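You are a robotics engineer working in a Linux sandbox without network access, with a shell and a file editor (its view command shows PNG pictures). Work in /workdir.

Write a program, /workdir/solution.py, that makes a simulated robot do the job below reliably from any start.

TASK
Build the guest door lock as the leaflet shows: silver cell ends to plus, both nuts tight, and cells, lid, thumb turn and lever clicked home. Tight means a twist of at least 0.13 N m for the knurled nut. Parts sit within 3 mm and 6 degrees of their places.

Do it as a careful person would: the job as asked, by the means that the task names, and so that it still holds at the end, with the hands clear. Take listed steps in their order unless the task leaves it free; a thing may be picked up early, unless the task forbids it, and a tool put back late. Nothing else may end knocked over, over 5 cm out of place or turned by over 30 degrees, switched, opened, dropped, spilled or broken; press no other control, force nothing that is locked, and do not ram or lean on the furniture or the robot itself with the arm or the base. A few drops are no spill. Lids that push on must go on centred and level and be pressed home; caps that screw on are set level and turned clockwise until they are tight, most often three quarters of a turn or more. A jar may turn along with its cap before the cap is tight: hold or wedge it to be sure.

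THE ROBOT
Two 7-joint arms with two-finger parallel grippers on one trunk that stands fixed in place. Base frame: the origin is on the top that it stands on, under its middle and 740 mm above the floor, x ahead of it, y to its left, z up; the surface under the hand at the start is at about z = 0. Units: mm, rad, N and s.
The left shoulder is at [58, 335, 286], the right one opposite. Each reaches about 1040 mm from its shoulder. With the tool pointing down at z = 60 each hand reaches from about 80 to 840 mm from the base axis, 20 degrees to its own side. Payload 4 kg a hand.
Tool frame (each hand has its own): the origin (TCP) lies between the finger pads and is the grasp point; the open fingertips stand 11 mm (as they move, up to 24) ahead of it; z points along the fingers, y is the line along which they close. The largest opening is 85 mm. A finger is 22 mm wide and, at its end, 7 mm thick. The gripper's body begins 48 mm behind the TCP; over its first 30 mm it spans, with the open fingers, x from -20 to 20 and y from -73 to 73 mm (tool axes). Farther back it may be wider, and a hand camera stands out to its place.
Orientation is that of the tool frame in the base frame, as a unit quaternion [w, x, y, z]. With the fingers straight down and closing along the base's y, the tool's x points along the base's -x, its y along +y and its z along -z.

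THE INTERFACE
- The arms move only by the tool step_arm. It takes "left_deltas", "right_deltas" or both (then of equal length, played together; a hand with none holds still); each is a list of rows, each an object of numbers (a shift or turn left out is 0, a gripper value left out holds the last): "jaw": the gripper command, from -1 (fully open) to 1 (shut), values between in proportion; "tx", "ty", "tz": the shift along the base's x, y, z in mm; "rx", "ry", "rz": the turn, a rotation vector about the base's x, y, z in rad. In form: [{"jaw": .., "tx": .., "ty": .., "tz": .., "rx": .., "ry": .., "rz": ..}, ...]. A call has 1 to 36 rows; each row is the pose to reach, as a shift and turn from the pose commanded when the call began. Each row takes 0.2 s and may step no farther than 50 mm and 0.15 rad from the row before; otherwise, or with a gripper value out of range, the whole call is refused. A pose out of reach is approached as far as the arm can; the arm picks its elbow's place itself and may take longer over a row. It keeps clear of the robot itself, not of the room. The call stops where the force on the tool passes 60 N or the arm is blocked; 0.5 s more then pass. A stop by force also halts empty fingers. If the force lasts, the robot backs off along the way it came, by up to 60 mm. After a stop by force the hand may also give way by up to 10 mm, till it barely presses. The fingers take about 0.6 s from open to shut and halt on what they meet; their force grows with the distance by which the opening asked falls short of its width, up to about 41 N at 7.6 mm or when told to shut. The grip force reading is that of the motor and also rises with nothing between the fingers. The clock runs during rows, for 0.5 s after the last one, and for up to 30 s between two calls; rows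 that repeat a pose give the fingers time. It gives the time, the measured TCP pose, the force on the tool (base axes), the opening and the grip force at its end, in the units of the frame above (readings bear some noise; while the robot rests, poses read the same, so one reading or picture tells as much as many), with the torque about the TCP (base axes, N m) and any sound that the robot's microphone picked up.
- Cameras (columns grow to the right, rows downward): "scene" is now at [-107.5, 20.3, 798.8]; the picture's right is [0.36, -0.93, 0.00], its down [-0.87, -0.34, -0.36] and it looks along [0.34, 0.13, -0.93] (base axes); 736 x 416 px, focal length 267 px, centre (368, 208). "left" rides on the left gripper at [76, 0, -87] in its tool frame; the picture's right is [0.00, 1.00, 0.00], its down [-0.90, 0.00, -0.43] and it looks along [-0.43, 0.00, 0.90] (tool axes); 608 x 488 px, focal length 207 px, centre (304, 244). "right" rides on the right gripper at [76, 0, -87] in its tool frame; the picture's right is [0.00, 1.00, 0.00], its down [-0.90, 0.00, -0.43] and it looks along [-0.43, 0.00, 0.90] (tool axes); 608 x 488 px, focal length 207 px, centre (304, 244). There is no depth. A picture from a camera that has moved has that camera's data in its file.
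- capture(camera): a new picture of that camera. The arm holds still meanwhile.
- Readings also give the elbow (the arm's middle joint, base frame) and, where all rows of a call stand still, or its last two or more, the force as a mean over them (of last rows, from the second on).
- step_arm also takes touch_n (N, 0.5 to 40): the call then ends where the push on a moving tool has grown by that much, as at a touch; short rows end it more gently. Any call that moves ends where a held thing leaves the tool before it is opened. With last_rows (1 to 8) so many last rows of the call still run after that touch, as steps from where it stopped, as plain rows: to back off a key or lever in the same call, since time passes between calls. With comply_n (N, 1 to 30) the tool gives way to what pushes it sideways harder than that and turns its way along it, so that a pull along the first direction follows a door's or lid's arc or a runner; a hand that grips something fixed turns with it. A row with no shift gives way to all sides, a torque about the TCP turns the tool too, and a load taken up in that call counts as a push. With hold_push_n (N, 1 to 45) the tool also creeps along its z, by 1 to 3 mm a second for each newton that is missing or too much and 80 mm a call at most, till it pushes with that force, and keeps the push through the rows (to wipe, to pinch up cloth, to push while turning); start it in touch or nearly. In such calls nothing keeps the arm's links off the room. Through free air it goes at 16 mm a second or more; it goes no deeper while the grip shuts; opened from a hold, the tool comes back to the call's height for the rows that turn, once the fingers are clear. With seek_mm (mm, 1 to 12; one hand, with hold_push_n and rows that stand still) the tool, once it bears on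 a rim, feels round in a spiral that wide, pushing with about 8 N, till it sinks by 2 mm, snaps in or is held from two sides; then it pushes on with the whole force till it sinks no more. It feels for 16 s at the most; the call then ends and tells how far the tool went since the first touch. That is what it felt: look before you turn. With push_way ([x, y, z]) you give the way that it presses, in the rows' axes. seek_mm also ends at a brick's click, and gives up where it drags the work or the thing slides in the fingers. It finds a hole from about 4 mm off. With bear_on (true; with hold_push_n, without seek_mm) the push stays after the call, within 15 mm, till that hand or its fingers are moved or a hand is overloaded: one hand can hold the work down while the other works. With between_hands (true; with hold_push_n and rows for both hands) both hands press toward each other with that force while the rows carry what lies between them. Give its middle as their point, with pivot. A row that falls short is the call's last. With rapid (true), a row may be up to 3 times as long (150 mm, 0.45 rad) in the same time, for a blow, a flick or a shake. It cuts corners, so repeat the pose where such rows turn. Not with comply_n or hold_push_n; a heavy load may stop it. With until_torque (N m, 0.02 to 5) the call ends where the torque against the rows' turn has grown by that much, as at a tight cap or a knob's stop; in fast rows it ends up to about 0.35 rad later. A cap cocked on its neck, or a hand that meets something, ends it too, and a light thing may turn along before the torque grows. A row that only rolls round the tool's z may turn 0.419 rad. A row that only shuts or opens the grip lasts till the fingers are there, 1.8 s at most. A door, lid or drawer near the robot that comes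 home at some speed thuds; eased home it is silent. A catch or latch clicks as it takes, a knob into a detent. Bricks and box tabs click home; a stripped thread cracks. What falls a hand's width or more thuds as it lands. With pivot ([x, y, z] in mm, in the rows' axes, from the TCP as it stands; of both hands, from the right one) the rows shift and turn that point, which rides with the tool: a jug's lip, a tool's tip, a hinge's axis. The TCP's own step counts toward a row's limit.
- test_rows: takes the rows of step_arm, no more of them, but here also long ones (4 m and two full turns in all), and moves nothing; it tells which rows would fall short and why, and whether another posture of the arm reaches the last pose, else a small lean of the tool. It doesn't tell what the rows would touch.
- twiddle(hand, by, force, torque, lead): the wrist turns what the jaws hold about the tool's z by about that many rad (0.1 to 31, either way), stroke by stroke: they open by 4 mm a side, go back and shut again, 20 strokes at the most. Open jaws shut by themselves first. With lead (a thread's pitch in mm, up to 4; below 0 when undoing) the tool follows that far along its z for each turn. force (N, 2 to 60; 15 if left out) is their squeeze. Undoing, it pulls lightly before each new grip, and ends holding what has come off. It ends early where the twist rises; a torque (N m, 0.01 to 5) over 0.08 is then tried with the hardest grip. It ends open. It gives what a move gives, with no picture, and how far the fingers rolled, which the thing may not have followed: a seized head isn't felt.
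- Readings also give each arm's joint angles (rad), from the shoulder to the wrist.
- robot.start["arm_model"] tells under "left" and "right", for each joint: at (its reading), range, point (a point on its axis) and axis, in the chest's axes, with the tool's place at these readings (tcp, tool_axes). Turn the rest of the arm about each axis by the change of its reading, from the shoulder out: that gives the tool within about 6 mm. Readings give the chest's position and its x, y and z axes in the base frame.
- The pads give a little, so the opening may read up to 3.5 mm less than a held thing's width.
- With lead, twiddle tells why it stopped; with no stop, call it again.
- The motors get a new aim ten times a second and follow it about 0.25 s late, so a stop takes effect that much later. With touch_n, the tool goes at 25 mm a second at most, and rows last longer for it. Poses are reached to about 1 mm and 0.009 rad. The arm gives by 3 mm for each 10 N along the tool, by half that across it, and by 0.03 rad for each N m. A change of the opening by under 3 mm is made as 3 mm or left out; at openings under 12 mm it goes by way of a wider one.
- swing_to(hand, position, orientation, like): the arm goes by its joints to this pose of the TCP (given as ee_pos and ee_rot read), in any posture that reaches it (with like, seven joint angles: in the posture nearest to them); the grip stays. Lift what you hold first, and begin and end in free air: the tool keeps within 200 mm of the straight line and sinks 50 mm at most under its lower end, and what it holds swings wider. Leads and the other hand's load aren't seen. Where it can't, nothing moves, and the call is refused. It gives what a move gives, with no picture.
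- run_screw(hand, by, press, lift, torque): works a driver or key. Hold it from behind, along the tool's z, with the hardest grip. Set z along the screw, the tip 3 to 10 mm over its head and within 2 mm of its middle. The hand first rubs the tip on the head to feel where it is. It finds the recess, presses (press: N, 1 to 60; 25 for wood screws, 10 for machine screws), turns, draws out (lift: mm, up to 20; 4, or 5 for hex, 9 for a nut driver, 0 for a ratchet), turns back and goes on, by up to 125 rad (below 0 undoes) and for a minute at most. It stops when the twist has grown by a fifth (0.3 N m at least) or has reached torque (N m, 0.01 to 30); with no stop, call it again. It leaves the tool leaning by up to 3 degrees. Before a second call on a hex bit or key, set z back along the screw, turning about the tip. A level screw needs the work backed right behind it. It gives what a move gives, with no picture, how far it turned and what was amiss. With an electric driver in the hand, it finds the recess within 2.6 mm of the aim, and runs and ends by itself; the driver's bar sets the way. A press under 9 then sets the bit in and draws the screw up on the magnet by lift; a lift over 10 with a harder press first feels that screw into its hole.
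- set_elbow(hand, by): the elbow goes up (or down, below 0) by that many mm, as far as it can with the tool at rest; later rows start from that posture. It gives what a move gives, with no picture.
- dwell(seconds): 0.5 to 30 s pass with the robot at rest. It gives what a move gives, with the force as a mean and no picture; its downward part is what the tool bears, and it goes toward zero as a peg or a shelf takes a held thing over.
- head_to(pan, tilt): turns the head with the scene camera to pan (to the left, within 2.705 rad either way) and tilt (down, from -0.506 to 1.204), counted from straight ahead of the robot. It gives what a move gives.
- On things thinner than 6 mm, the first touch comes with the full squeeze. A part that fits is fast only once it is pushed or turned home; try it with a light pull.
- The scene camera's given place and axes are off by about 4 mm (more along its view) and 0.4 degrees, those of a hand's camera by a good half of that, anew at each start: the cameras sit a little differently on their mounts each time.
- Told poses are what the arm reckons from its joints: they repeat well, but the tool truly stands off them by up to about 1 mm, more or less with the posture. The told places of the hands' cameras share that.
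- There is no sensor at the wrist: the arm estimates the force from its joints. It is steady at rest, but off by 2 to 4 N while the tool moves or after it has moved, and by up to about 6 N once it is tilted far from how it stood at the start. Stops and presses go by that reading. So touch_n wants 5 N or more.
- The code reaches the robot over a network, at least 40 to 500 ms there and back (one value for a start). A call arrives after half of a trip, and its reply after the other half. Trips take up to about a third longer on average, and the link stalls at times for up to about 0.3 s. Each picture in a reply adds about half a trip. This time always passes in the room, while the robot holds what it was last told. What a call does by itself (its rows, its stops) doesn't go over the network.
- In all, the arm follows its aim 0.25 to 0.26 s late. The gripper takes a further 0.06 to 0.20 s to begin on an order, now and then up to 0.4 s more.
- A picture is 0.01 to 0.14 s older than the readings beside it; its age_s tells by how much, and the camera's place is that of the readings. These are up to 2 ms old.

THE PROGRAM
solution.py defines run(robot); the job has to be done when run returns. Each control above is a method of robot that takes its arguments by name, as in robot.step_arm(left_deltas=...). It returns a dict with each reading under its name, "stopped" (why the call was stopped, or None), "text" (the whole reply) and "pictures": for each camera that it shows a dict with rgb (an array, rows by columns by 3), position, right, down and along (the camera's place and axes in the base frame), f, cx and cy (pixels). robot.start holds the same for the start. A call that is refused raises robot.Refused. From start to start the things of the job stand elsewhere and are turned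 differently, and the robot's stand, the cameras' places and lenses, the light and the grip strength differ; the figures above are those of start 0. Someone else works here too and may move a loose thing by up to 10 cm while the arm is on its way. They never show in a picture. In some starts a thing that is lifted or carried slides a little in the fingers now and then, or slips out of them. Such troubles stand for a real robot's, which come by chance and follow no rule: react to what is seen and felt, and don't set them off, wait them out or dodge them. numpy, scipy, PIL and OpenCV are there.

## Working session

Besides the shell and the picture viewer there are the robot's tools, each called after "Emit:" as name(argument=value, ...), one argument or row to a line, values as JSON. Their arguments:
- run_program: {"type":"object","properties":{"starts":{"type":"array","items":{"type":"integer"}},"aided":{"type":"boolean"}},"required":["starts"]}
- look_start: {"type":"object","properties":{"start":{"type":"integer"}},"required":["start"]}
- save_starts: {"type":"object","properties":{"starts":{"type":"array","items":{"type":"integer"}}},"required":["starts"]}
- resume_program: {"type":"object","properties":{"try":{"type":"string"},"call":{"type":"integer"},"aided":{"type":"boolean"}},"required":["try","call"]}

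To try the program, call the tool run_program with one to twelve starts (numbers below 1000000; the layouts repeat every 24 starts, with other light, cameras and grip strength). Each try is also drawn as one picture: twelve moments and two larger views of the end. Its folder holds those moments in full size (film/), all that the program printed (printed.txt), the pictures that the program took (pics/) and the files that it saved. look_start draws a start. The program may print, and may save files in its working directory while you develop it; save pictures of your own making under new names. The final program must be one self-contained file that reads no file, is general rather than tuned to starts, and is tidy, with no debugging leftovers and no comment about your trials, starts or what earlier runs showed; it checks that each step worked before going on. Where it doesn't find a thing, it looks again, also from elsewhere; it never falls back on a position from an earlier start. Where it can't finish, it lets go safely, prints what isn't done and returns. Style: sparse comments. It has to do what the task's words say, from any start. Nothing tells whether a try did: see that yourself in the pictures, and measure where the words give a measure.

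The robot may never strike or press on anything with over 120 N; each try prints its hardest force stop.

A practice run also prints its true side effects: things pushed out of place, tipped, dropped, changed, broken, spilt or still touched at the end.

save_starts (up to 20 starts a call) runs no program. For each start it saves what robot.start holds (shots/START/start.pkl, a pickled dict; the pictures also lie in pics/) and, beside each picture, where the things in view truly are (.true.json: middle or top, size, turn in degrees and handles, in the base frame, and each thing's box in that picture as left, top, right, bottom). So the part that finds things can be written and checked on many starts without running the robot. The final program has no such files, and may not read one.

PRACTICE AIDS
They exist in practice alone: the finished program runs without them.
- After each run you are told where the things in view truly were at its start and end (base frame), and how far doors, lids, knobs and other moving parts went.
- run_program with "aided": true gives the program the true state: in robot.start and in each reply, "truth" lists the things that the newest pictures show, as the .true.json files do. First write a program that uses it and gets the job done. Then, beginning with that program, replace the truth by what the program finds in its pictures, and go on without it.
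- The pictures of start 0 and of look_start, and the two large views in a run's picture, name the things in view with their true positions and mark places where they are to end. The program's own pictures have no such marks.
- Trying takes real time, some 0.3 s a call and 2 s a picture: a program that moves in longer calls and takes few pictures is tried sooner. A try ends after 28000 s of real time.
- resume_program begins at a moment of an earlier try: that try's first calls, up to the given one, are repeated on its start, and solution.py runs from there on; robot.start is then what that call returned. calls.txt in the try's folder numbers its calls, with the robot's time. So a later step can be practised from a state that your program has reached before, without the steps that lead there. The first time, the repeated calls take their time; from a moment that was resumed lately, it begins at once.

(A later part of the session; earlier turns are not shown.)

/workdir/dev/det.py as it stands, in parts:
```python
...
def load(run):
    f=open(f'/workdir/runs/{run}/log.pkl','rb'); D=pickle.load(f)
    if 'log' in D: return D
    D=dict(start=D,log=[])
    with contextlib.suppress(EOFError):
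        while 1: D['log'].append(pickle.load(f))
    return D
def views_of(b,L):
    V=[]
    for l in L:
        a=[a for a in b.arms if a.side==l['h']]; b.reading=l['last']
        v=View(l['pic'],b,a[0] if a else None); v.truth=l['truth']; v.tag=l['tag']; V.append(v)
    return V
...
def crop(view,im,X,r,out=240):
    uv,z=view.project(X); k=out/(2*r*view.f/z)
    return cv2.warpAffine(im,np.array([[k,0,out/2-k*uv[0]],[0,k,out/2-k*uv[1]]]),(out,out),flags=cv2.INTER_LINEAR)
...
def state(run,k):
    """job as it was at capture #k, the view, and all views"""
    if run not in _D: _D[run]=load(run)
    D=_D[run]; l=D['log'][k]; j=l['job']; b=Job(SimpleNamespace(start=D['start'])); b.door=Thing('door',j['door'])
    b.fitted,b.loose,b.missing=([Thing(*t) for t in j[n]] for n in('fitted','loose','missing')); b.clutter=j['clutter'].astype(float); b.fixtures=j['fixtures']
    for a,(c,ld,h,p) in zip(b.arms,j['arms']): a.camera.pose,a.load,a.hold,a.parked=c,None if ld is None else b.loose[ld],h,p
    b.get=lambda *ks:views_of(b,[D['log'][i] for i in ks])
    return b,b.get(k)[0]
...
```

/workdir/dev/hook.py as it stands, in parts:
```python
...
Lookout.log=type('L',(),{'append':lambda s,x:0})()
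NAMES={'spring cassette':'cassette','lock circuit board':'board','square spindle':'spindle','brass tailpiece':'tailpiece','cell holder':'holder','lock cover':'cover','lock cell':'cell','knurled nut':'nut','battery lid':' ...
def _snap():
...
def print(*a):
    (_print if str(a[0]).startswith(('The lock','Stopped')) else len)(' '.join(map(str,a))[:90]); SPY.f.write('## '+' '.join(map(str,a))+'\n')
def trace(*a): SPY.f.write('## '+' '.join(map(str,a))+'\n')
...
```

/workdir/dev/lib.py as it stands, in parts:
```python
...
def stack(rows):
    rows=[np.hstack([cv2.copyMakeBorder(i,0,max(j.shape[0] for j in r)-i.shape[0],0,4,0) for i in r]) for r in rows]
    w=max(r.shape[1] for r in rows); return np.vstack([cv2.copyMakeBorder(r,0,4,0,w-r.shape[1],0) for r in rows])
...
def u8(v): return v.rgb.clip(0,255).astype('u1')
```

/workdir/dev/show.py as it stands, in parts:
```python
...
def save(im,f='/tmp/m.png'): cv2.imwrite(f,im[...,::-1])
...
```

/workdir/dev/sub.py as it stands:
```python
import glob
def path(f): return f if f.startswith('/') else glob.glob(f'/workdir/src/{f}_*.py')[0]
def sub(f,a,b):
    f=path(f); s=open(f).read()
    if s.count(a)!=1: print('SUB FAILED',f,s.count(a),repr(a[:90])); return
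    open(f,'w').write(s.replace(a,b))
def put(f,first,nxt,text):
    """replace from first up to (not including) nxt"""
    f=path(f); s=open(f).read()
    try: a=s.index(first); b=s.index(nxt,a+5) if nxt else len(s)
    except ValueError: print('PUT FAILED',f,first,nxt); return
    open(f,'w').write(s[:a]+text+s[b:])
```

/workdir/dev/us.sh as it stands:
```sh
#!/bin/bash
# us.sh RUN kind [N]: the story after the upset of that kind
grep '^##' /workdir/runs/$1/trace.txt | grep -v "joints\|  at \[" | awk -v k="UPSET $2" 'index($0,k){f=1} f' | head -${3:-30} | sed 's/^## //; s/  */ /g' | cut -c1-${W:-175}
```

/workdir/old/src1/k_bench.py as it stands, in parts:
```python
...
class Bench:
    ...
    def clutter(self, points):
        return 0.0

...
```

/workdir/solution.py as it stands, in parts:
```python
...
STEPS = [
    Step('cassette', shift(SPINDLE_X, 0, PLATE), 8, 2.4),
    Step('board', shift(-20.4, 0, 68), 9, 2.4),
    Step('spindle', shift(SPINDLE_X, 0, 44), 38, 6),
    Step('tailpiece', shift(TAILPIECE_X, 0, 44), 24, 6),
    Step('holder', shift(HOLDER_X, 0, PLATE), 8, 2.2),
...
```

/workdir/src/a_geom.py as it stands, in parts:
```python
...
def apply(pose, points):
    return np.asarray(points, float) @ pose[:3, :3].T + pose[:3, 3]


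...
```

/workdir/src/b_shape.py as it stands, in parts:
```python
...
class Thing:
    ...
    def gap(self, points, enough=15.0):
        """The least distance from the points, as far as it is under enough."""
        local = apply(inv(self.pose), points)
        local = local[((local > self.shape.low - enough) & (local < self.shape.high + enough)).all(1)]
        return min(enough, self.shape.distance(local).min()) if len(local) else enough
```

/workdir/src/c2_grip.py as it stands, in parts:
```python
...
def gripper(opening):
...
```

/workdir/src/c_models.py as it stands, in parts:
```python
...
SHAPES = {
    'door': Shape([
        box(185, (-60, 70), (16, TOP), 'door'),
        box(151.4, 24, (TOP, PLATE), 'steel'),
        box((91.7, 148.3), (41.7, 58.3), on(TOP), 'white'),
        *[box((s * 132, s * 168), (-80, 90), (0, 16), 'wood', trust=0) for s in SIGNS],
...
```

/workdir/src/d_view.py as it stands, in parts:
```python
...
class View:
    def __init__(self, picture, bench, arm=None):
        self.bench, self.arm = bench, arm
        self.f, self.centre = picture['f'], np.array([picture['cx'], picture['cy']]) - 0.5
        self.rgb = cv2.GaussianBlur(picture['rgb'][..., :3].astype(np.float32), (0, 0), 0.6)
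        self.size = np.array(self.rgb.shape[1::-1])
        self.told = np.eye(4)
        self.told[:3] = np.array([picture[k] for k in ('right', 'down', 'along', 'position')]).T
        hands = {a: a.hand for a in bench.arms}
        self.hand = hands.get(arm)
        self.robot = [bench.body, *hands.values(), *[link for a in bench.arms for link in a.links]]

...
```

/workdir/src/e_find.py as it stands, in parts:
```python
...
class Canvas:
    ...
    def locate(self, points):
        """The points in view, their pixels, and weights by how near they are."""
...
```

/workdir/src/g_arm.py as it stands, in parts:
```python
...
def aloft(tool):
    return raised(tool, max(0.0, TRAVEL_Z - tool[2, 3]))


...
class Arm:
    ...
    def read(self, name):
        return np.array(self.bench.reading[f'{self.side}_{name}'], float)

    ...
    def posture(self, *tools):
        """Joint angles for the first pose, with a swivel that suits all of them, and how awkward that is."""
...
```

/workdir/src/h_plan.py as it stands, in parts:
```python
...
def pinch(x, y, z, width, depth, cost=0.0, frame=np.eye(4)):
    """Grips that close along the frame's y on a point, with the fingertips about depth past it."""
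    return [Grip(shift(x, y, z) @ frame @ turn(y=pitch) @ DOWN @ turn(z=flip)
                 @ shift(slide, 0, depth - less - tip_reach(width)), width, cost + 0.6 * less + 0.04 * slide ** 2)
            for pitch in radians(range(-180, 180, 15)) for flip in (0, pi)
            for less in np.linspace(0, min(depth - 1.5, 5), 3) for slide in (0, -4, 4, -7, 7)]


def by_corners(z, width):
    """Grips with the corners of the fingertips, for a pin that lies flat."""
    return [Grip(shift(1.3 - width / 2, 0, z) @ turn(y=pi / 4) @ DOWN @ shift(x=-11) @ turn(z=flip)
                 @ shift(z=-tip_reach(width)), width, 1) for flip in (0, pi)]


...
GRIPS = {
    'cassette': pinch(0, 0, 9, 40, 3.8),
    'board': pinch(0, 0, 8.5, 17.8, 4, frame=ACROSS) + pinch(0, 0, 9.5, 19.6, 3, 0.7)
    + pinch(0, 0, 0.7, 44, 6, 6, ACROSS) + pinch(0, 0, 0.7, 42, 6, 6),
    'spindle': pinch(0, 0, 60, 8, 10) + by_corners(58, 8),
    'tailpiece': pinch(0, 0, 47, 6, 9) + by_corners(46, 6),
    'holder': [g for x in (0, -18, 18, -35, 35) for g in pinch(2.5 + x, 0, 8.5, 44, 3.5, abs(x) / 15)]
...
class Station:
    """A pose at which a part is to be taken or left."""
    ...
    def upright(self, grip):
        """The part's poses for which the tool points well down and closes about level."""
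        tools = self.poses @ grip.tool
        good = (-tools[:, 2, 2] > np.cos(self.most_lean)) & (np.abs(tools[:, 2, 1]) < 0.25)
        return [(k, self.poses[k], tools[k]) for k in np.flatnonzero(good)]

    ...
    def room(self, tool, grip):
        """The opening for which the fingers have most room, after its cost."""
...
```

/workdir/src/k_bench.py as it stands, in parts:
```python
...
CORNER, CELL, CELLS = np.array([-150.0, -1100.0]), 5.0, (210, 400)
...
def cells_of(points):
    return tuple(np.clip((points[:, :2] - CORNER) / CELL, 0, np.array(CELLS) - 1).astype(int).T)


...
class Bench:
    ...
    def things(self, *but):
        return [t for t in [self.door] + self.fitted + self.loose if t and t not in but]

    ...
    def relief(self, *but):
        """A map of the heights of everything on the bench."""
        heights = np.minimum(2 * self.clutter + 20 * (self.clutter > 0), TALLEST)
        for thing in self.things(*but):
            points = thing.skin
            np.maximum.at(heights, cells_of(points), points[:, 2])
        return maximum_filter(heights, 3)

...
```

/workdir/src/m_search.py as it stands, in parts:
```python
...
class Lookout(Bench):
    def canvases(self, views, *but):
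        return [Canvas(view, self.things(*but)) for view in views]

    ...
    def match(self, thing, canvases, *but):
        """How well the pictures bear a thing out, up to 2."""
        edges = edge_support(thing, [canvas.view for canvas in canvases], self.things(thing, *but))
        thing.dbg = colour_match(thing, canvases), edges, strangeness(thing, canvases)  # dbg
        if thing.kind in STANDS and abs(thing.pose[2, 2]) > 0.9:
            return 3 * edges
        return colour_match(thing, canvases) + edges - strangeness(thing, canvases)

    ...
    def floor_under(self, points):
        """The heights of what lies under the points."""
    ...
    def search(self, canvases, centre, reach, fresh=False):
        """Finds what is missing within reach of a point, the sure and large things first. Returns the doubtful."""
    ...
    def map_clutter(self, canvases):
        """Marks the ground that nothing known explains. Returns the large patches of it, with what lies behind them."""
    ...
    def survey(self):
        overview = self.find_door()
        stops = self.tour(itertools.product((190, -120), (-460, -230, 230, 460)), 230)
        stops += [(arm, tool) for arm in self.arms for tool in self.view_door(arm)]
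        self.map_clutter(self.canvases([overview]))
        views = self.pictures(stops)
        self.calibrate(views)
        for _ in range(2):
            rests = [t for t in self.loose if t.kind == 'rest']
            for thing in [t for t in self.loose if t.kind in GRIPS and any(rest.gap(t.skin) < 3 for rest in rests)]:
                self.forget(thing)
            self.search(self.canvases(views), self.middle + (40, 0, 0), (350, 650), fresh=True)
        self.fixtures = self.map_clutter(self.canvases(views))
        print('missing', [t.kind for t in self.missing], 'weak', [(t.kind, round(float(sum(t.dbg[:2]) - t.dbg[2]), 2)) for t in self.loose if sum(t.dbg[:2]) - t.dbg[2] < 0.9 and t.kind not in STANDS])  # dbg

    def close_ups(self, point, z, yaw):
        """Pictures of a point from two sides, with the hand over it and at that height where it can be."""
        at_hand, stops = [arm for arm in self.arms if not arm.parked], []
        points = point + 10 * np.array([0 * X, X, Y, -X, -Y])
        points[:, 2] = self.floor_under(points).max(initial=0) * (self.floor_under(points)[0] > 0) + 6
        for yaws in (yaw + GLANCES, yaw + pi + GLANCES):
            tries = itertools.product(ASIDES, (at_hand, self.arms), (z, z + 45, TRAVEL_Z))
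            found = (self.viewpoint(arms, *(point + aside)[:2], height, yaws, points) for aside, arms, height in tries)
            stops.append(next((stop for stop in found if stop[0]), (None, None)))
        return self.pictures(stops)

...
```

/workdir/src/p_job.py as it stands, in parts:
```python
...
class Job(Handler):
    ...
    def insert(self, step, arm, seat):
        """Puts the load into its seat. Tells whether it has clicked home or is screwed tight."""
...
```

```bash
cd /workdir; python3 - <<'EOF'
import sys; sys.path.insert(0,'dev')
from sub import *
sub('m',"        points[:, 2] = self.floor_under(points).max(initial=0) * (self.floor_under(points)[0] > 0) + 6\n","        points[:, 2] = self.floor_under(points) + 6\n")
EOF
export W=150; dev/us.sh 022_start192 tailpiece 26; echo; dev/us.sh 022_start196 spindle 16; echo; dev/us.sh 022_start197 spindle 42
```

```text
UPSET tailpiece rot 0.30 [486.53 190.94 74.47]
look near [486.53 190.94 74.47]
 found tailpiece [445.59 207.93 3.07] up [ 1. -0. -0.] [0.82 0.75 0. ] TRUE[-0.6 0.1 -0.1] yaw-148.0 tilt90 z[0.0, 6.0]
 closer tailpiece [445.82 207.81 3.45] up [ 1. -0. 0.] [0.91 0.71 0.01] TRUE[-0.8 0.2 -0.4] yaw-148.0 tilt90 z[0.0, 6.0]
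tailpiece: there is no way to take it
look near [445.82 207.81 3.45]
 found tailpiece [444.97 208.08 3.09] up [ 1. -0. 0.] [0.87 0.71 0. ] TRUE[ 0. -0.1 -0.1] yaw-148.0 tilt90 z[0.0, 6.0]
 closer tailpiece [445.14 207.94 3.19] up [ 1. -0. 0.] [0.93 0.7 0.01] TRUE[-0.1 0.1 -0.2] yaw-148.0 tilt90 z[0.0, 6.0]
tailpiece: there is no way to take it
look near [445.14 207.94 3.19]
 found tailpiece [445.09 208.11 3.09] up [ 1. -0. 0.] [0.84 0.7 0. ] TRUE[-0.1 -0.1 -0.1] yaw-148.0 tilt90 z[0.0, 6.0]
 closer tailpiece [445.27 207.94 3.32] up [ 1. -0. -0.] [0.92 0.67 0.01] TRUE[-0.3 0.1 -0.3] yaw-148.0 tilt90 z[0.0, 6.0]
tailpiece: there is no way to take it
look near [445.27 207.94 3.32]
 found tailpiece [445.11 207.8 3.06] up [ 1. -0. -0.] [0.85 0.66 0. ] TRUE[-0.1 0.2 -0.1] yaw-148.0 tilt90 z[0.0, 6.0]
 closer tailpiece [445.4 207.79 3.43] up [ 1. -0. 0.] [0.91 0.66 0.01] TRUE[-0.4 0.2 -0.4] yaw-148.0 tilt90 z[0.0, 6.0]
tailpiece: there is no way to take it
look near [445.4 207.79 3.43]
 found tailpiece [444.91 207.85 3.09] up [ 1. -0. 0.] [0.85 0.72 0. ] TRUE[ 0.1 0.2 -0.1] yaw-148.0 tilt90 z[0.0, 6.0]
 closer tailpiece [445.12 207.79 3.36] up [ 1. -0. 0.] [0.89 0.63 0.01] TRUE[-0.1 0.2 -0.4] yaw-148.0 tilt90 z[0.0, 6.0]
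tailpiece: there is no way to take it
look near [445.12 207.79 3.36]
 found tailpiece [445.33 207.94 3.1 ] up [ 1. -0. 0.] [0.89 0.73 0. ] TRUE[-0.3 0.1 -0.1] yaw-148.0 tilt90 z[0.0, 6.0]
 closer tailpiece [445.48 207.89 3.46] up [ 1. -0. 0.] [0.92 0.69 0.01] TRUE[-0.5 0.1 -0.5] yaw-148.0 tilt90 z[0.0, 6.0]
tailpiece: there is no way to take it
look near [445.48 207.89 3.46]

UPSET spindle over rot 0.30 [164.78 -45.48 110.09]
look near [164.78 -45.48 110.09]
 found spindle [132.17 -64.28 4.08] up [ 1. -0. 0.] [0.87 0.86 0. ] TRUE[-0.2 -0.7 -0.1] yaw-36.0 tilt90 z[0.0, 8.0]
 closer spindle [131.66 -64.81 4.22] up [1. 0. 0.] [0.8 0.83 0.03] TRUE[ 0.3 -0.2 -0.2] yaw-36.0 tilt90 z[0.0, 8.0]
spindle: there is no way to take it
look near [131.66 -64.81 4.22]
 found spindle [131.35 -65.07 4.07] up [1. 0. 0.] [0.84 0.83 0.01] TRUE[ 0.6 0.1 -0.1] yaw-36.0 tilt90 z[0.0, 8.0]
 closer spindle [131.64 -64.94 3.92] up [ 1. -0. 0.] [0.79 0.82 0.03] TRUE[ 0.4 -0.1 0.1] yaw-36.0 tilt90 z[0.0, 8.0]
spindle: there is no way to take it
look near [131.64 -64.94 3.92]
 found spindle [131.45 -65.15 4.04] up [1. 0. 0.] [0.84 0.85 0.01] TRUE[ 0.5 0.1 -0. ] yaw-36.0 tilt90 z[0.0, 8.0]
 closer spindle [131.93 -64.57 4.21] up [ 1. 0. -0.] [0.79 0.84 0.03] TRUE[ 0.1 -0.4 -0.2] yaw-36.0 tilt90 z[0.0, 8.0]
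spindle: there is no way to take it
look near [131.93 -64.57 4.21]
 found spindle [131.53 -64.73 4.08] up [ 1. -0. 0.] [0.84 0.82 0.01] TRUE[ 0.5 -0.3 -0.1] yaw-36.0 tilt90 z[0.0, 8.0]
 closer spindle [131.67 -64.75 4.19] up [ 1. -0. 0.] [0.81 0.82 0.03] TRUE[ 0.3 -0.3 -0.2] yaw-36.0 tilt90 z[0.0, 8.0]

UPSET spindle over rot 0.30 [ 311.71 -199.56 110.71]
look near [ 311.71 -199.56 110.71]
 found spindle [ 429.14 -112.92 4.01] up [ 1. -0. 0.] [0.84 0.7 0. ] TRUE[-1.1 -0.1 -0. ] yaw90.0 tilt90 z[0.0, 8.0]
 closer spindle [ 429.37 -112.65 3.74] up [ 1. -0. 0.] [0.84 0.6 0.03] TRUE[-1.4 -0.4 0.3] yaw90.0 tilt90 z[0.0, 8.0]
spindle: there is no way to take it
look near [ 429.37 -112.65 3.74]
 found spindle [ 428.84 -112.11 4.02] up [ 1. -0. 0.] [0.86 0.76 0.02] TRUE[-0.8 -0.9 -0. ] yaw90.0 tilt90 z[0.0, 8.0]
 closer spindle [ 428.92 -112.26 4.33] up [ 1. -0. 0.] [0.8 0.7 0.03] TRUE[-0.9 -0.7 -0.3] yaw90.0 tilt90 z[0.0, 8.0]
spindle: there is no way to take it
look near [ 428.92 -112.26 4.33]
 found spindle [ 429.01 -112.35 4.03] up [ 1. -0. 0.] [0.87 0.78 0.01] TRUE[-1. -0.7 -0. ] yaw90.0 tilt90 z[0.0, 8.0]
 closer spindle [ 429.39 -112.37 4.52] up [ 1. -0. 0.] [0.87 0.72 0.03] TRUE[-1.4 -0.6 -0.5] yaw90.0 tilt90 z[0.0, 8.0]
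spindle: there is no way to take it
look near [ 429.39 -112.37 4.52]
 found spindle [ 429.08 -112.17 4.02] up [ 1. -0. 0.] [0.83 0.74 0.03] TRUE[-1.1 -0.8 -0. ] yaw90.0 tilt90 z[0.0, 8.0]
 closer spindle [ 429.24 -112.26 4.39] up [ 1. -0. 0.] [0.86 0.69 0.03] TRUE[-1.2 -0.7 -0.4] yaw90.0 tilt90 z[0.0, 8.0]
spindle: there is no way to take it
look near [ 429.24 -112.26 4.39]
 found spindle [ 429.27 -112.2 4.02] up [ 1. -0. 0.] [0.87 0.75 0.04] TRUE[-1.3 -0.8 -0. ] yaw90.0 tilt90 z[0.0, 8.0]
 closer spindle [ 429.27 -112.15 4.32] up [1. 0. 0.] [0.87 0.74 0.03] TRUE[-1.3 -0.9 -0.3] yaw90.0 tilt90 z[0.0, 8.0]
spindle: there is no way to take it
look near [ 429.27 -112.15 4.32]
 found spindle [ 429.14 -112.2 4.03] up [ 1. -0. 0.] [0.85 0.77 0.02] TRUE[-1.1 -0.8 -0. ] yaw90.0 tilt90 z[0.0, 8.0]
 closer spindle [ 429.39 -112.26 4.54] up [ 1. -0. 0.] [0.86 0.69 0.03] TRUE[-1.4 -0.7 -0.5] yaw90.0 tilt90 z[0.0, 8.0]
spindle: there is no way to take it
look near [ 429.39 -112.26 4.54]
 found spindle [ 429.1 -111.95 4.03] up [ 1. -0. 0.] [0.88 0.69 0.02] TRUE[-1.1 -1. -0. ] yaw90.0 tilt90 z[0.0, 8.0]
 closer spindle [ 429.31 -112.12 4.39] up [ 1. -0. 0.] [0.86 0.64 0.03] TRUE[-1.3 -0.9 -0.4] yaw90.0 tilt90 z[0.0, 8.0]
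spindle: there is no way to take it
FAILED spindle the spindle could not be fitted
 confirm block 1.62 [0.94 0.68 0. ] [ 0.76 -0.35 -0.03 -0.01] [1.3] TRUE[-0.5 -0.5 0.7] yaw-84.0 tilt0 z[0.0, 26.0]
UPSET trouble it slipped out
look near [404.42 112.14 67.35]
plan tailpiece direct left 0.3 lean 0.00 0.00 20 [407.47 139.47 67.97] [ 245.13 -142.65 106.8 ] TRUE[-0.5 -0.5 0.7] yaw-84.0 tilt0 z[6.0, 62.0]
 confirm block 1.59 [0.93 0.66 0. ] [ 0.12 0.11 -0.19 0. ] [1.3] TRUE[-0.4 -0.6 0.8] yaw-84.0 tilt0 z[0.0, 26.0]
tailpiece: it slipped out
look near [342.31 -44.4 99.45]
 found tailpiece [392.3 18.99 3.11] up [ 1. -0. 0.] [0.84 0.58 0. ] TRUE[ 0.7 0. -0.1] yaw127.0 tilt90 z[0.0, 6.0]
 closer tailpiece [393. 19.63 3.35] up [1. 0. 0.] [0.91 0.61 0. ] TRUE[ 0. -0.6 -0.3] yaw127.0 tilt90 z[0.0, 6.0]
tailpiece: there is no way to take it
look near [393. 19.63 3.35]
 found tailpiece [393.39 20. 3.07] up [ 1. 0. -0.] [0.89 0.66 0. ] TRUE[-0.4 -1. -0.1] yaw127.0 tilt90 z[0.0, 6.0]
```

```bash
cd /workdir/dev; export OMP_NUM_THREADS=1; grep -n "capture\|no way" ../runs/022_start192/trace.txt | grep -B1 "no way" | head -2;  grep -n "capture\|no way" ../runs/022_start197/trace.txt | grep -B1 "no way to" | head -2; grep -n "capture\|no way" ../runs/022_start196/trace.txt | grep -B1 "no way to" | head -2; ./p <<'EOF'
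from det import *
import re
S={s.kind:s for s in STEPS}
for run,kind in (('022_start192','tailpiece'),('022_start197','spindle'),('022_start196','spindle')):
    L=open(f'/workdir/runs/{run}/trace.txt').read(); k=int(re.findall(r'#(\d+)\n',L[:L.index('no way to take')])[-1])
    b,v=state(run,k); V=b.get(k-3,k-2,k-1,k); t=[t for t in b.missing if t.kind==kind][0]
    b.search(b.canvases(V),t.middle,60); part=[t for t in b.loose if t.kind==kind][0]; print(run,part.middle,part.pose[:3,:3].round(3).tolist())
    src=Station(b,part,part.pose,(14,7)); T=Station(b,part,b.door.pose@S[kind].seat,(5,))
    for g in GRIPS[kind][-2:]:
        for St in (src,T):
          for k,pose,tool in St.upright(g):
            P=apply(tool,gripper(float(g.width)).skin)
            print('  ',St is src,k,tool[:3,2],tool[2,0].round(1),[round(a.posture(aloft(tool),tool)[1],1) for a in b.arms],St.room(tool,g),P[:,2].min().round(2),[(t.kind,round(t.gap(P),1)) for t in b.things(part) if t.gap(P)<3])
    break
EOF
```

```text
183:158 capture left #33
185:## tailpiece: there is no way to take it
151:132 capture left #28
153:## spindle: there is no way to take it
195:170 capture left #34
197:## spindle: there is no way to take it
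022_start192 [445.7  207.85   3.42] [[0.0, 0.297, -0.955], [0.0, 0.955, 0.297], [1.0, -0.0, 0.0]]
   True 0 [ 0.68 -0.21 -0.71] -0.7 [inf, np.float64(0.0)] (inf, None) 1.72 [('door', np.float64(-8.7))]
   True 4 [-0.68  0.21 -0.71] -0.7 [inf, inf] (np.float64(13.5874359694602), 20) 1.72 []
   False 0 [ 0.    0.71 -0.71] 0.7 [np.float64(0.5), np.float64(0.0)] (np.float64(0.487074536418893), 11) 74.66 []
   False 1 [-0.71  0.   -0.71] 0.7 [np.float64(0.5), np.float64(0.2)] (np.float64(0.21202041418780532), 11) 74.66 []
   False 2 [-0.   -0.71 -0.71] 0.7 [inf, inf] (inf, None) 74.66 [('spindle', np.float64(-0.4))]
   False 3 [ 0.71 -0.   -0.71] 0.7 [inf, np.float64(0.0)] (np.float64(0.2684776295552842), 11) 74.66 []
   True 0 [ 0.68 -0.21 -0.71] 0.7 [inf, np.float64(0.0)] (inf, None) 1.72 [('door', np.float64(-8.7))]
   True 4 [-0.68  0.21 -0.71] 0.7 [inf, inf] (np.float64(12.769903521761623), 20) 1.72 []
   False 0 [ 0.    0.71 -0.71] -0.7 [np.float64(0.0), np.float64(0.2)] (np.float64(0.4870745364188913), 11) 74.66 []
   False 1 [-0.71  0.   -0.71] -0.7 [np.float64(0.0), np.float64(0.0)] (np.float64(0.21202041418780698), 11) 74.66 []
   False 2 [-0.   -0.71 -0.71] -0.7 [inf, inf] (inf, None) 74.66 [('spindle', np.float64(-0.4))]
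   False 3 [ 0.71 -0.   -0.71] -0.7 [inf, np.float64(0.0)] (np.float64(0.26847762955528465), 11) 74.66 []
```

```bash
cd /workdir; python3 - <<'EOF'
import sys; sys.path.insert(0,'dev')
from sub import *
sub('h',"+ by_corners(58, 8),","+ by_corners(58, 8) + pinch(0, 0, 35, 8, 2.4, 4),")
sub('h',"+ by_corners(46, 6),","+ by_corners(46, 6) + pinch(0, 0, 28, 6, 1.6, 4),")
EOF
cd dev; export OMP_NUM_THREADS=1; ./p <<'EOF'
from det import *
for run in ('022_start194','022_start201'):
    D=load(run); last=None
    for k,l in enumerate(D['log']):
        for t in l['truth'] or []:
            if 'oil' in t['name']:
                c=(t['centre'],t['tilt'])
                if c!=last: print(run,k,l['n'],c,t.get('size'))
                last=c; kk=k,l['n']
    print(kk)
EOF
grep -h "blocked" ../runs/022*/trace.txt | sed 's/  */ /g' | cut -c1-260 | head; grep -h REFUSED ../runs/02[23]*/trace.txt | cut -c1-150 | sort | uniq -c | sort -rn | head -5; grep -c REFUSED ../runs/023*/trace.txt | tr '\n' ' '
```

```text
022_start194 19 84 ([710.0, 150.0, 93.0], 0) [186.0, 78.0, 186.0]
022_start194 36 181 ([710.0, 151.0, 93.0], 0) [186.0, 78.0, 186.0]
022_start194 37 185 ([715.0, 151.0, 93.0], 0) [186.0, 78.0, 186.0]
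022_start194 38 189 ([749.0, 35.0, 93.0], 0) [186.0, 78.0, 186.0]
(82, 458)
022_start201 105 469 ([767.0, 348.0, 93.0], 0) [186.0, 78.0, 186.0]
(109, 485)
224 t591.3 step_ l p[325.6, 105.0, 93.3] F[-3.1, -0.9, 0.0] w6.0 g29.8 ey520.0 the left upper arm leant on something, up to 47 N | stops so far: 1 | stopped in row 9 (left hand): the arm was blocked (upper arm on something outside)
## UPSET trouble stopped in row 9 (left hand): the arm was blocked (upper arm on something outside); the commanded pose is now the measured one
263 t846.7 step_ l p[613.0, -4.6, 257.2] F[1.2, -2.8, -0.9] w6.1 g35.4 ey487.0 the left upper arm leant on something, up to 62 N | hardest press of base, trunk or arm so far: 54 N | stops so far: 1 | stopped in row 10 (left hand): the arm was blocked (upper ar
## UPSET trouble stopped in row 10 (left hand): the arm was blocked (upper arm on something outside); the commanded pose is now the measured one
     19    REFUSED swing_to it found no way there; nothing moved
../runs/023_start216/trace.txt:0 ../runs/023_start217/trace.txt:0 ../runs/023_start218/trace.txt:0 ../runs/023_start219/trace.txt:0 ../runs/023_start220/trace.txt:0 ../runs/023_start221/trace.txt:0 ../runs/023_start222/trace.txt:0 ../runs/023_start223/trace.txt:0 ../runs/023_start224/trace.txt:0 ../runs/023_start225/trace.txt:0 ../runs/023_start226/trace.txt:0 ../runs/023_start227/trace.txt:0 
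```

```bash
cd /workdir; awk '$1>=172 && $1<=189 || (/^##/ && p)  {print; p=1} $1==189{exit}' runs/022_start194/trace.txt | sed 's/  */ /g' | cut -c1-170; echo; awk '$1>=220 && $1<=225 || (/^##/ && p)  {print; p=1} $1==225{exit}' runs/022_start200/trace.txt | sed 's/  */ /g' | cut -c1-200;  awk '$1>=260 && $1<=264 || (/^##/ && p)  {print; p=1} $1==264{exit}' runs/022_start202/trace.txt | sed 's/  */ /g' | cut -c1-200; cat dev/t4.py
```

```text
172 t495.0 step_ r p[607.2, 142.8, 118.7] F[-2.0, -0.9, -2.1] w85.1 g0.1 ey-23.0 
## look near [636.55 157.48 65.26]
173 t496.6 step_ r p[607.0, 142.3, 210.2] F[-0.1, -0.5, -2.3] w85.1 g0.1 ey-67.1 
174 t504.0 swing r p[526.0, -235.0, 649.7] F[0.1, 1.2, -2.1] w85.1 g0.0 ey-327.1 
175 t507.3 swing l p[596.6, 157.5, 209.9] F[-0.1, 0.7, 0.7] w85.1 g0.1 ey252.1 
176 t508.8 step_ l p[596.5, 157.1, 170.1] F[-1.5, 1.2, 0.3] w85.1 g0.0 ey250.9 
177 capture left #35
178 t510.7 step_ l p[596.1, 157.4, 209.7] F[-0.1, 1.1, -0.1] w85.1 g0.0 ey254.2 
179 t519.4 swing l p[669.3, 179.9, 210.2] F[-0.8, 1.3, 0.7] w85.1 g0.1 ey267.0 
180 t521.1 step_ l p[669.6, 180.3, 169.6] F[-1.9, 0.1, 0.6] w85.1 g0.0 ey263.9 
181 capture left #36
## found tailpiece [633.79 156.6 2.96] up [ 1. -0. -0.] [0.87 0.78 0. ] TRUE[ 0.2 -0.6 0. ] yaw-151.0 tilt90 z[0.0, 6.0]
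182 t524.0 step_ l p[669.8, 180.2, 210.5] F[-0.8, 0.9, 0.0] w85.1 g0.1 ey266.1 
183 t537.1 swing l p[634.1, 117.0, 209.3] F[-1.4, -0.1, 0.5] w85.1 g0.0 ey226.9 
184 t539.3 step_ l p[633.6, 115.9, 76.8] F[-1.0, 1.0, 0.3] w85.1 g0.1 ey212.9 
185 capture left #37
186 t541.7 step_ l p[632.9, 116.5, 210.4] F[-1.4, 0.3, 1.4] w85.1 g0.1 ey228.0 
187 t552.2 swing l p[633.8, 196.4, 210.3] F[-0.7, 0.1, 0.7] w85.1 g0.1 ey273.0 
188 t554.4 step_ l p[633.5, 196.7, 75.6] F[-1.3, 0.6, 0.6] w85.1 g0.1 ey262.9 
189 capture left #38

220 t574.1 step_ l {'touch_n': 9} p[313.3, 15.9, 68.0] F[-0.3, 0.6, 0.2] w20.0 g0.0 ey158.0 
## at [-0.35 -0.47 0.25 0. -0. -0. ]
221 t575.6 step_ l p[313.3, 15.5, 68.2] F[-0.5, 0.9, 0.4] w6.0 g29.7 ey158.0 
222 t578.8 step_ l p[218.6, 119.9, 90.2] F[-3.1, 0.7, -0.5] w6.0 g29.8 ey312.9 
223 t588.1 swing l p[218.2, 120.2, 90.1] F[-1.2, -1.7, 0.2] w6.0 g29.4 ey311.9 
224 t591.3 step_ l p[325.6, 105.0, 93.3] F[-3.1, -0.9, 0.0] w6.0 g29.8 ey520.0 the left upper arm leant on something, up to 47 N | stops so far: 1 | stopped in row 9 (left hand): the arm was blocked (
## UPSET trouble stopped in row 9 (left hand): the arm was blocked (upper arm on something outside); the commanded pose is now the measured one
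225 t594.5 step_ l {'touch_n': 20} p[325.7, 104.6, 153.7] F[-4.4, 0.9, -1.5] w6.0 g29.3 ey495.1 stops so far: 1
260 t832.1 step_ l p[463.4, -44.6, 68.5] F[0.3, 0.0, 1.2] w6.1 g36.0 ey135.0 
261 t837.0 step_ l p[700.7, 10.2, 300.6] F[0.1, 0.1, -0.7] w6.1 g36.0 ey269.1 
262 t844.0 swing l p[701.0, 9.8, 300.5] F[0.4, -0.9, -0.1] w6.1 g35.3 ey270.0 
263 t846.7 step_ l p[613.0, -4.6, 257.2] F[1.2, -2.8, -0.9] w6.1 g35.4 ey487.0 the left upper arm leant on something, up to 62 N | hardest press of base, trunk or arm so far: 54 N | stops so far: 1 | 
## UPSET trouble stopped in row 10 (left hand): the arm was blocked (upper arm on something outside); the commanded pose is now the measured one
264 t850.4 step_ l {'touch_n': 20} p[616.6, 0.2, 314.4] F[0.7, 0.9, -1.2] w6.1 g35.8 ey485.0 the left upper arm leant on something, up to 44 N | hardest press of base, trunk or arm so far: 54 N | stop

def upset(job, kind, rng):
    part=job.hunt(kind)[0]
    angle=rng.choice([0.8,1.5,2.15,2.15]) if kind not in PINS+('cell','lever') else rng.choice([0.3,1.2])
    over=rng.random()<0.25
    for _ in range(3):
        source=Station(job,part,part.pose,(14,7))
        want=max(0,angle-1.35)
        G=[g for g in GRIPS[kind] if g.cost<3.1 and source.least(g)<99 and source.least(g)>7*(want-0.1)**2*(want>0.1)-1e-6]
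        ways=best_ways(job.arms,G,source,count=30) or best_ways(job.arms,GRIPS[kind],source,count=30)
        opts=[]
        spots=job.free_spots(part)
        for c,(w,) in ways[:12]:
            for _ in range(40):
                xy=apply(job.door.pose,(rng.uniform(-150,150),rng.uniform(-90,90),0))[:2] if over else spots[rng.integers(6)]
                sg=rng.choice([-1,1]); 
                for ph in np.linspace(-1.35,1.35,19):
                    held=turn(y=ph)@DOWN@inv(w.grip.tool)
                    rot=np.arccos(np.clip(held[2,:3]@w.part[2,:3],-1,1))
                    opts.append((abs(rot-angle)+0.01*rng.random()+0.01*c,w,xy,ph,rng.uniform(-pi,pi)))
        H=job.relief(part); pick=None
        for _,w,xy,ph,yaw in sorted(opts,key=lambda o:o[0])[:1500]:
            tool=flat(*xy,0,yaw)@turn(y=ph)@DOWN
            P=apply(tool,np.vstack([gripper(85.).skin,apply(inv(w.grip.tool),part.shape.skin)]))
            low=apply(tool@inv(w.grip.tool),part.shape.skin)[:,2].min()
            tool=raised(tool,max((maximum_filter(H,5)[cells_of(P)]-P[:,2]).max()+15,-low+rng.uniform(40,90)))
            if tool[2,3]<230 and w.arm.posture(aloft(tool),tool)[1]<4 and job.crowding(tool,85,part)<1: pick=w,tool; break
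        if not pick: trace('UPSET none'); return
        w,tool=pick
        if job.take(part,w): break
    else: return
    job.carry(w.arm,tool)
    w.arm.load=None; w.arm.rows([w.arm.tool]*6,85)
    trace('UPSET',kind,'over' if over else '','rot %.2f'%np.arccos(np.clip(part.pose[2,:3]@w.part[2,:3],-1,1)),part.middle)
    unstopped(w.arm.move(raised(w.arm.tool,40)))
    job.look_for(part)

def trial(robot):
    job = Job(robot); globals()['JOB']=job
    rng=np.random.default_rng(int(robot.start['pictures']['scene']['rgb'].sum()))
    res=[]
    try:
        job.survey()
        steps=[s for k,s in enumerate(STEPS) if k not in (6,7,8,11)]
        chosen=set(rng.permutation(len(steps))[:5])
        Arm.screw=lambda s,a,t:(s.set_jaws(26),('torque asked for',38))[1]
        for k,step in enumerate(steps):
            globals()['TAG']=step.kind
            if k in chosen:
                try: upset(job,step.kind,rng)
                except Trouble as t:
                    trace('UPSET trouble',t)
                    with contextlib.suppress(Trouble): job.recover(getattr(t,'part',None))
            try:
                job.do(step)
                if k in chosen: res.append(step.kind[:5]+'+')
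            except Trouble as t:
                trace('FAILED',step.kind,t); res.append(step.kind[:5]+('-' if k in chosen else '!'))
                with contextlib.suppress(Trouble): job.recover(None)
        print('The lock',*res)
    except Trouble as t: print('Stopped',t)
    finally: job.stand_clear()
ATTEMPTS=7
```

```bash
cd /workdir/dev; export OMP_NUM_THREADS=1; ./p <<'EOF'
from det import *
R=[]
for run,k in (('022_start194',36),('022_start201',100)):
    b,v=state(run,k); im=np.zeros((*CELLS,3),'u1'); im[b.clutter>0]=(120,120,120); im[b.fixtures]=(200,80,80); im[...,1]=np.maximum(im[...,1],np.clip(b.relief()*(b.clutter==0)*4,0,255))
    im=cv2.resize(im[::-1,::-1],None,fx=1.6,fy=1.6,interpolation=0); sc=views_of(b,[load(run)['log'][0]])[0]
    R.append([im,cv2.resize(u8(sc),None,fx=.8,fy=.8)])
save(stack(R))
EOF
```

```text
(no output)
```

View /tmp/m.png

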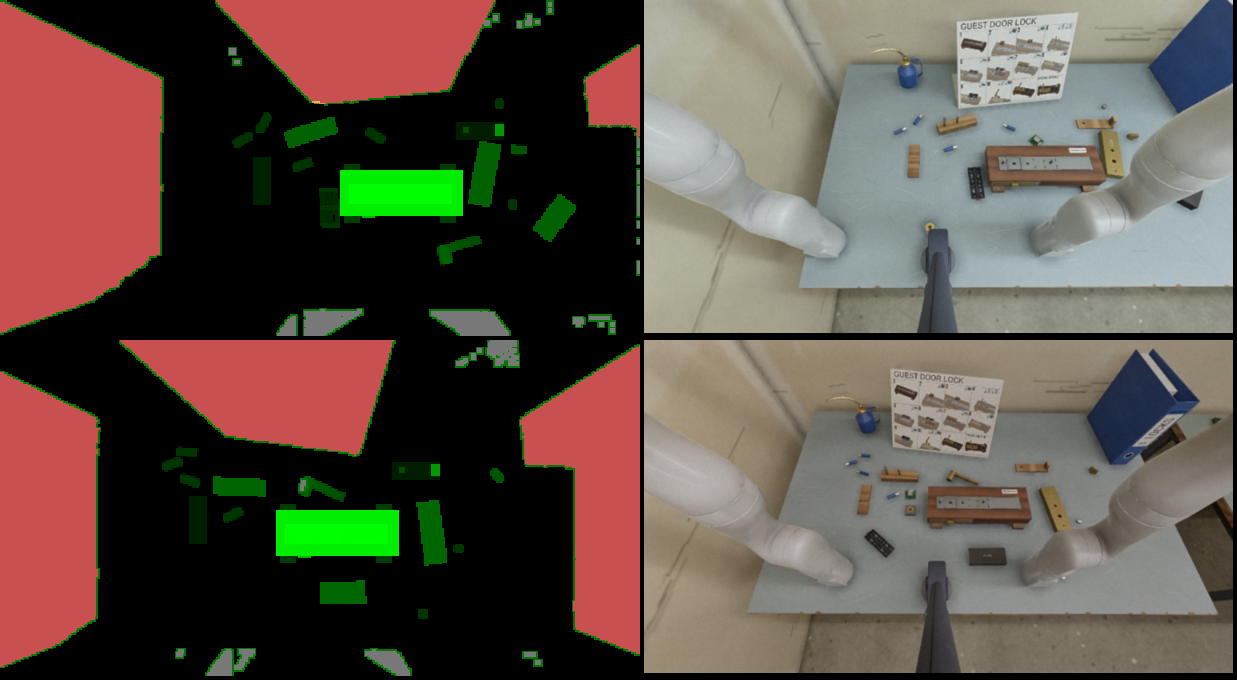

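```bash
cd /workdir/dev; export OMP_NUM_THREADS=1; ./p <<'EOF'
from det import *
R=[]
for run in ('022_start194','022_start201','023_start217','023_start220'):
    D=load(run); k0=[i for i,l in enumerate(D['log']) if l['tag']][0]
    b,v=state(run,k0); V=b.get(*range(0,k0)); C=b.canvases(V[1:])
    P=b.middle+[415,500,0]
    b.map_clutter(C); i,j=cells_of(P[None]); m=b.clutter[max(0,i[0]-25):i[0]+15,j[0]-25:j[0]+15]
    row=[cv2.resize(np.uint8(m[::-1,::-1,None].repeat(3,2)*8),(160,160),interpolation=0)]
    S=[c for c in C if len(c.locate(P[None])[0])]; print(run,len(S),[round(float(c.locate(P[None])[2][0]),2) for c in S])
    for c in sorted(S,key=lambda c:-c.locate(P[None])[2][0])[:3]:
        e=cv2.resize(np.uint8(255*c.explained.clip(0,1).reshape(c.size[::-1])),tuple(c.view.size),interpolation=0)[...,None].repeat(3,2)
        row+=[crop(c.view,u8(c.view),P,130,160),crop(c.view,e,P,130,160)]
    R.append(row)
save(stack(R))
EOF
```

```text
022_start194 0 []
022_start201 0 []
023_start217 0 []
023_start220 1 [0.09]
```

View /tmp/m.png

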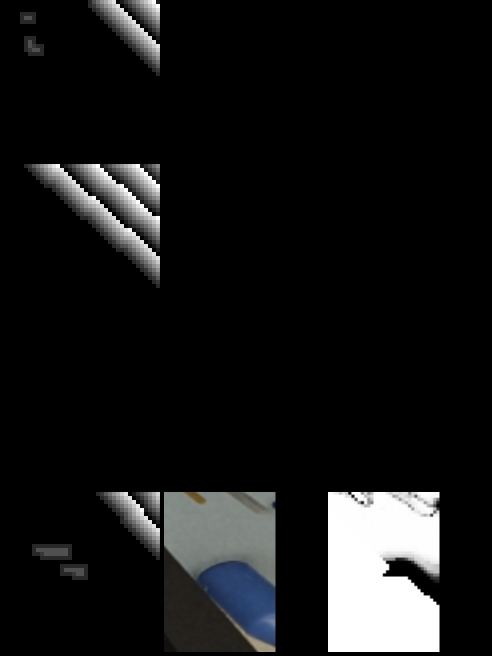

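```bash
cd /workdir; python3 - <<'EOF'
import sys; sys.path.insert(0,'dev')
from sub import *
sub('m',"self.fixtures = self.map_clutter(self.canvases(views))","self.fixtures = self.map_clutter(self.canvases(views + [overview]))")
import glob,re
DOORS={0:(295,50),1:(295,-50),2:(295,-350),3:(295,-50),4:(245,0),5:(245,-200),6:(295,-250),7:(245,-100),8:(245,-300),9:(295,-150),10:(295,-350),11:(295,-250)}
for f in sorted(glob.glob('runs/02[23]_start*/trace.txt')):
    s=int(f.split('start')[1].split('/')[0]); E={'l':[],'r':[]}
    for l in open(f):
        m=re.match(r'\d+ t\S+ \S+ ([lr]) .* ey(\S+)',l)
        if m: E[m[1]].append(float(m[2]))
    print(s,DOORS[s%24][1],round(max(E['l'])),round(min(E['r'])),end=' | ')
EOF
cd dev; export OMP_NUM_THREADS=1; ./p <<'EOF'
from det import *
R=[];row=[]
for run in ('022_start194','022_start201','023_start217','023_start220','023_start224','023_start216'):
    D=load(run); k0=[i for i,l in enumerate(D['log']) if l['tag']][0]
    b,v=state(run,k0); V=b.get(*range(0,k0)); C=b.canvases(V)
    b.fixtures=b.map_clutter(C); im=np.zeros((*CELLS,3),'u1'); im[b.clutter>0]=(120,120,120); im[b.fixtures]=(200,80,80); im[...,1]=np.maximum(im[...,1],np.clip(b.relief()*(b.clutter==0)*4,0,255))
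    i,j=cells_of((b.middle+[415,500,0])[None]); cv2.circle(im,(int(j[0]),int(i[0])),8,(0,200,255))
    row.append(im[::-1,::-1].copy())
save(stack([row[:3],row[3:]]))
EOF
```

```text
192 50 684 -535 | 193 -50 495 -534 | 194 -350 407 -620 | 195 -50 633 -551 | 196 0 416 -675 | 197 -200 336 -677 | 198 -250 385 -706 | 199 -100 659 -706 | 200 -300 520 -633 | 201 -150 423 -576 | 202 -350 487 -722 | 203 -250 548 -687 | 216 50 514 -358 | 217 -50 465 -498 | 218 -350 387 -631 | 219 -50 385 -585 | 220 0 492 -501 | 221 -200 334 -573 | 222 -250 335 -505 | 223 -100 403 -524 | 224 -300 328 -525 | 225 -150 357 -591 | 226 -350 332 -615 | 227 -250 372 -588 | 
```

View /tmp/m.png

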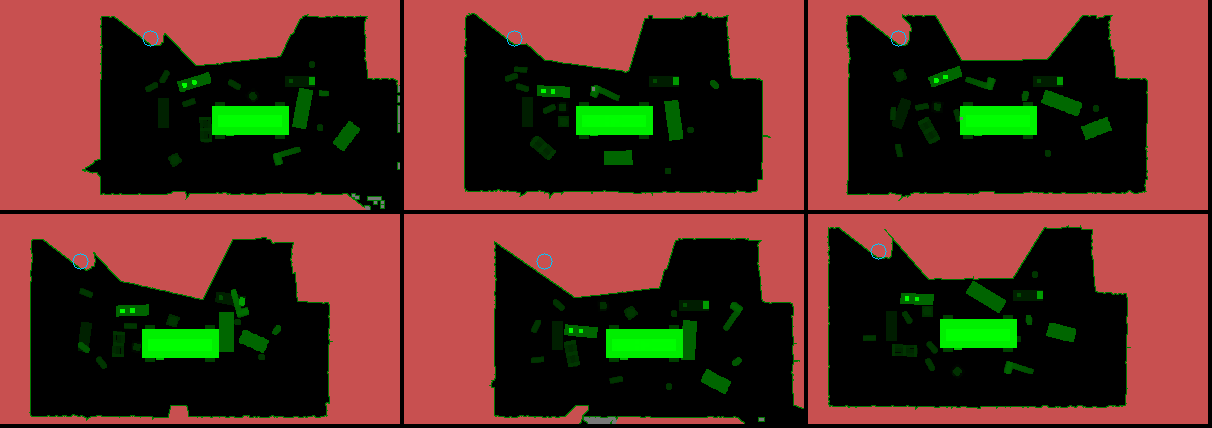

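```bash
cd /workdir/dev; export OMP_NUM_THREADS=1; ./p <<'EOF'
from det import *
R=[]; S={}
for s in (192,193,195,201,202,203):
    run=f'022_start{s}'; D=load(run); row=[]; seen={}
    for k,l in enumerate(D['log']):
        if l['h']=='scene' or not l['job']: continue
        for t in l['truth'] or []:
            kind=NAMES.get(t['name'])
            if kind in('lid','nut','holder','cover','cassette') and t['tilt']>150 and t['centre'][2]<30:
                d=norm(np.subtract(l['pic']['position'],t['centre']))
                if d<300: seen.setdefault(kind,[]).append((d,k,t['centre']))
    for kind,L in seen.items():
        L.sort(); b,v=state(run,L[0][1]); S.setdefault(kind,[]).append((run,[(x[1],x[2]) for x in L]))
        for d,k,c in (L[0],L[-1]):
            v=b.get(k)[0]; R.append(crop(v,(255*(v.rgb/255)**.7).astype('u1'),np.array(c),SHAPES[kind].radius*1.25+5,200))
pickle.dump(S,open('/tmp/down.pkl','wb'))
save(stack([R[i:i+6] for i in range(0,len(R),6)]))
EOF
```

```text
(no output)
```

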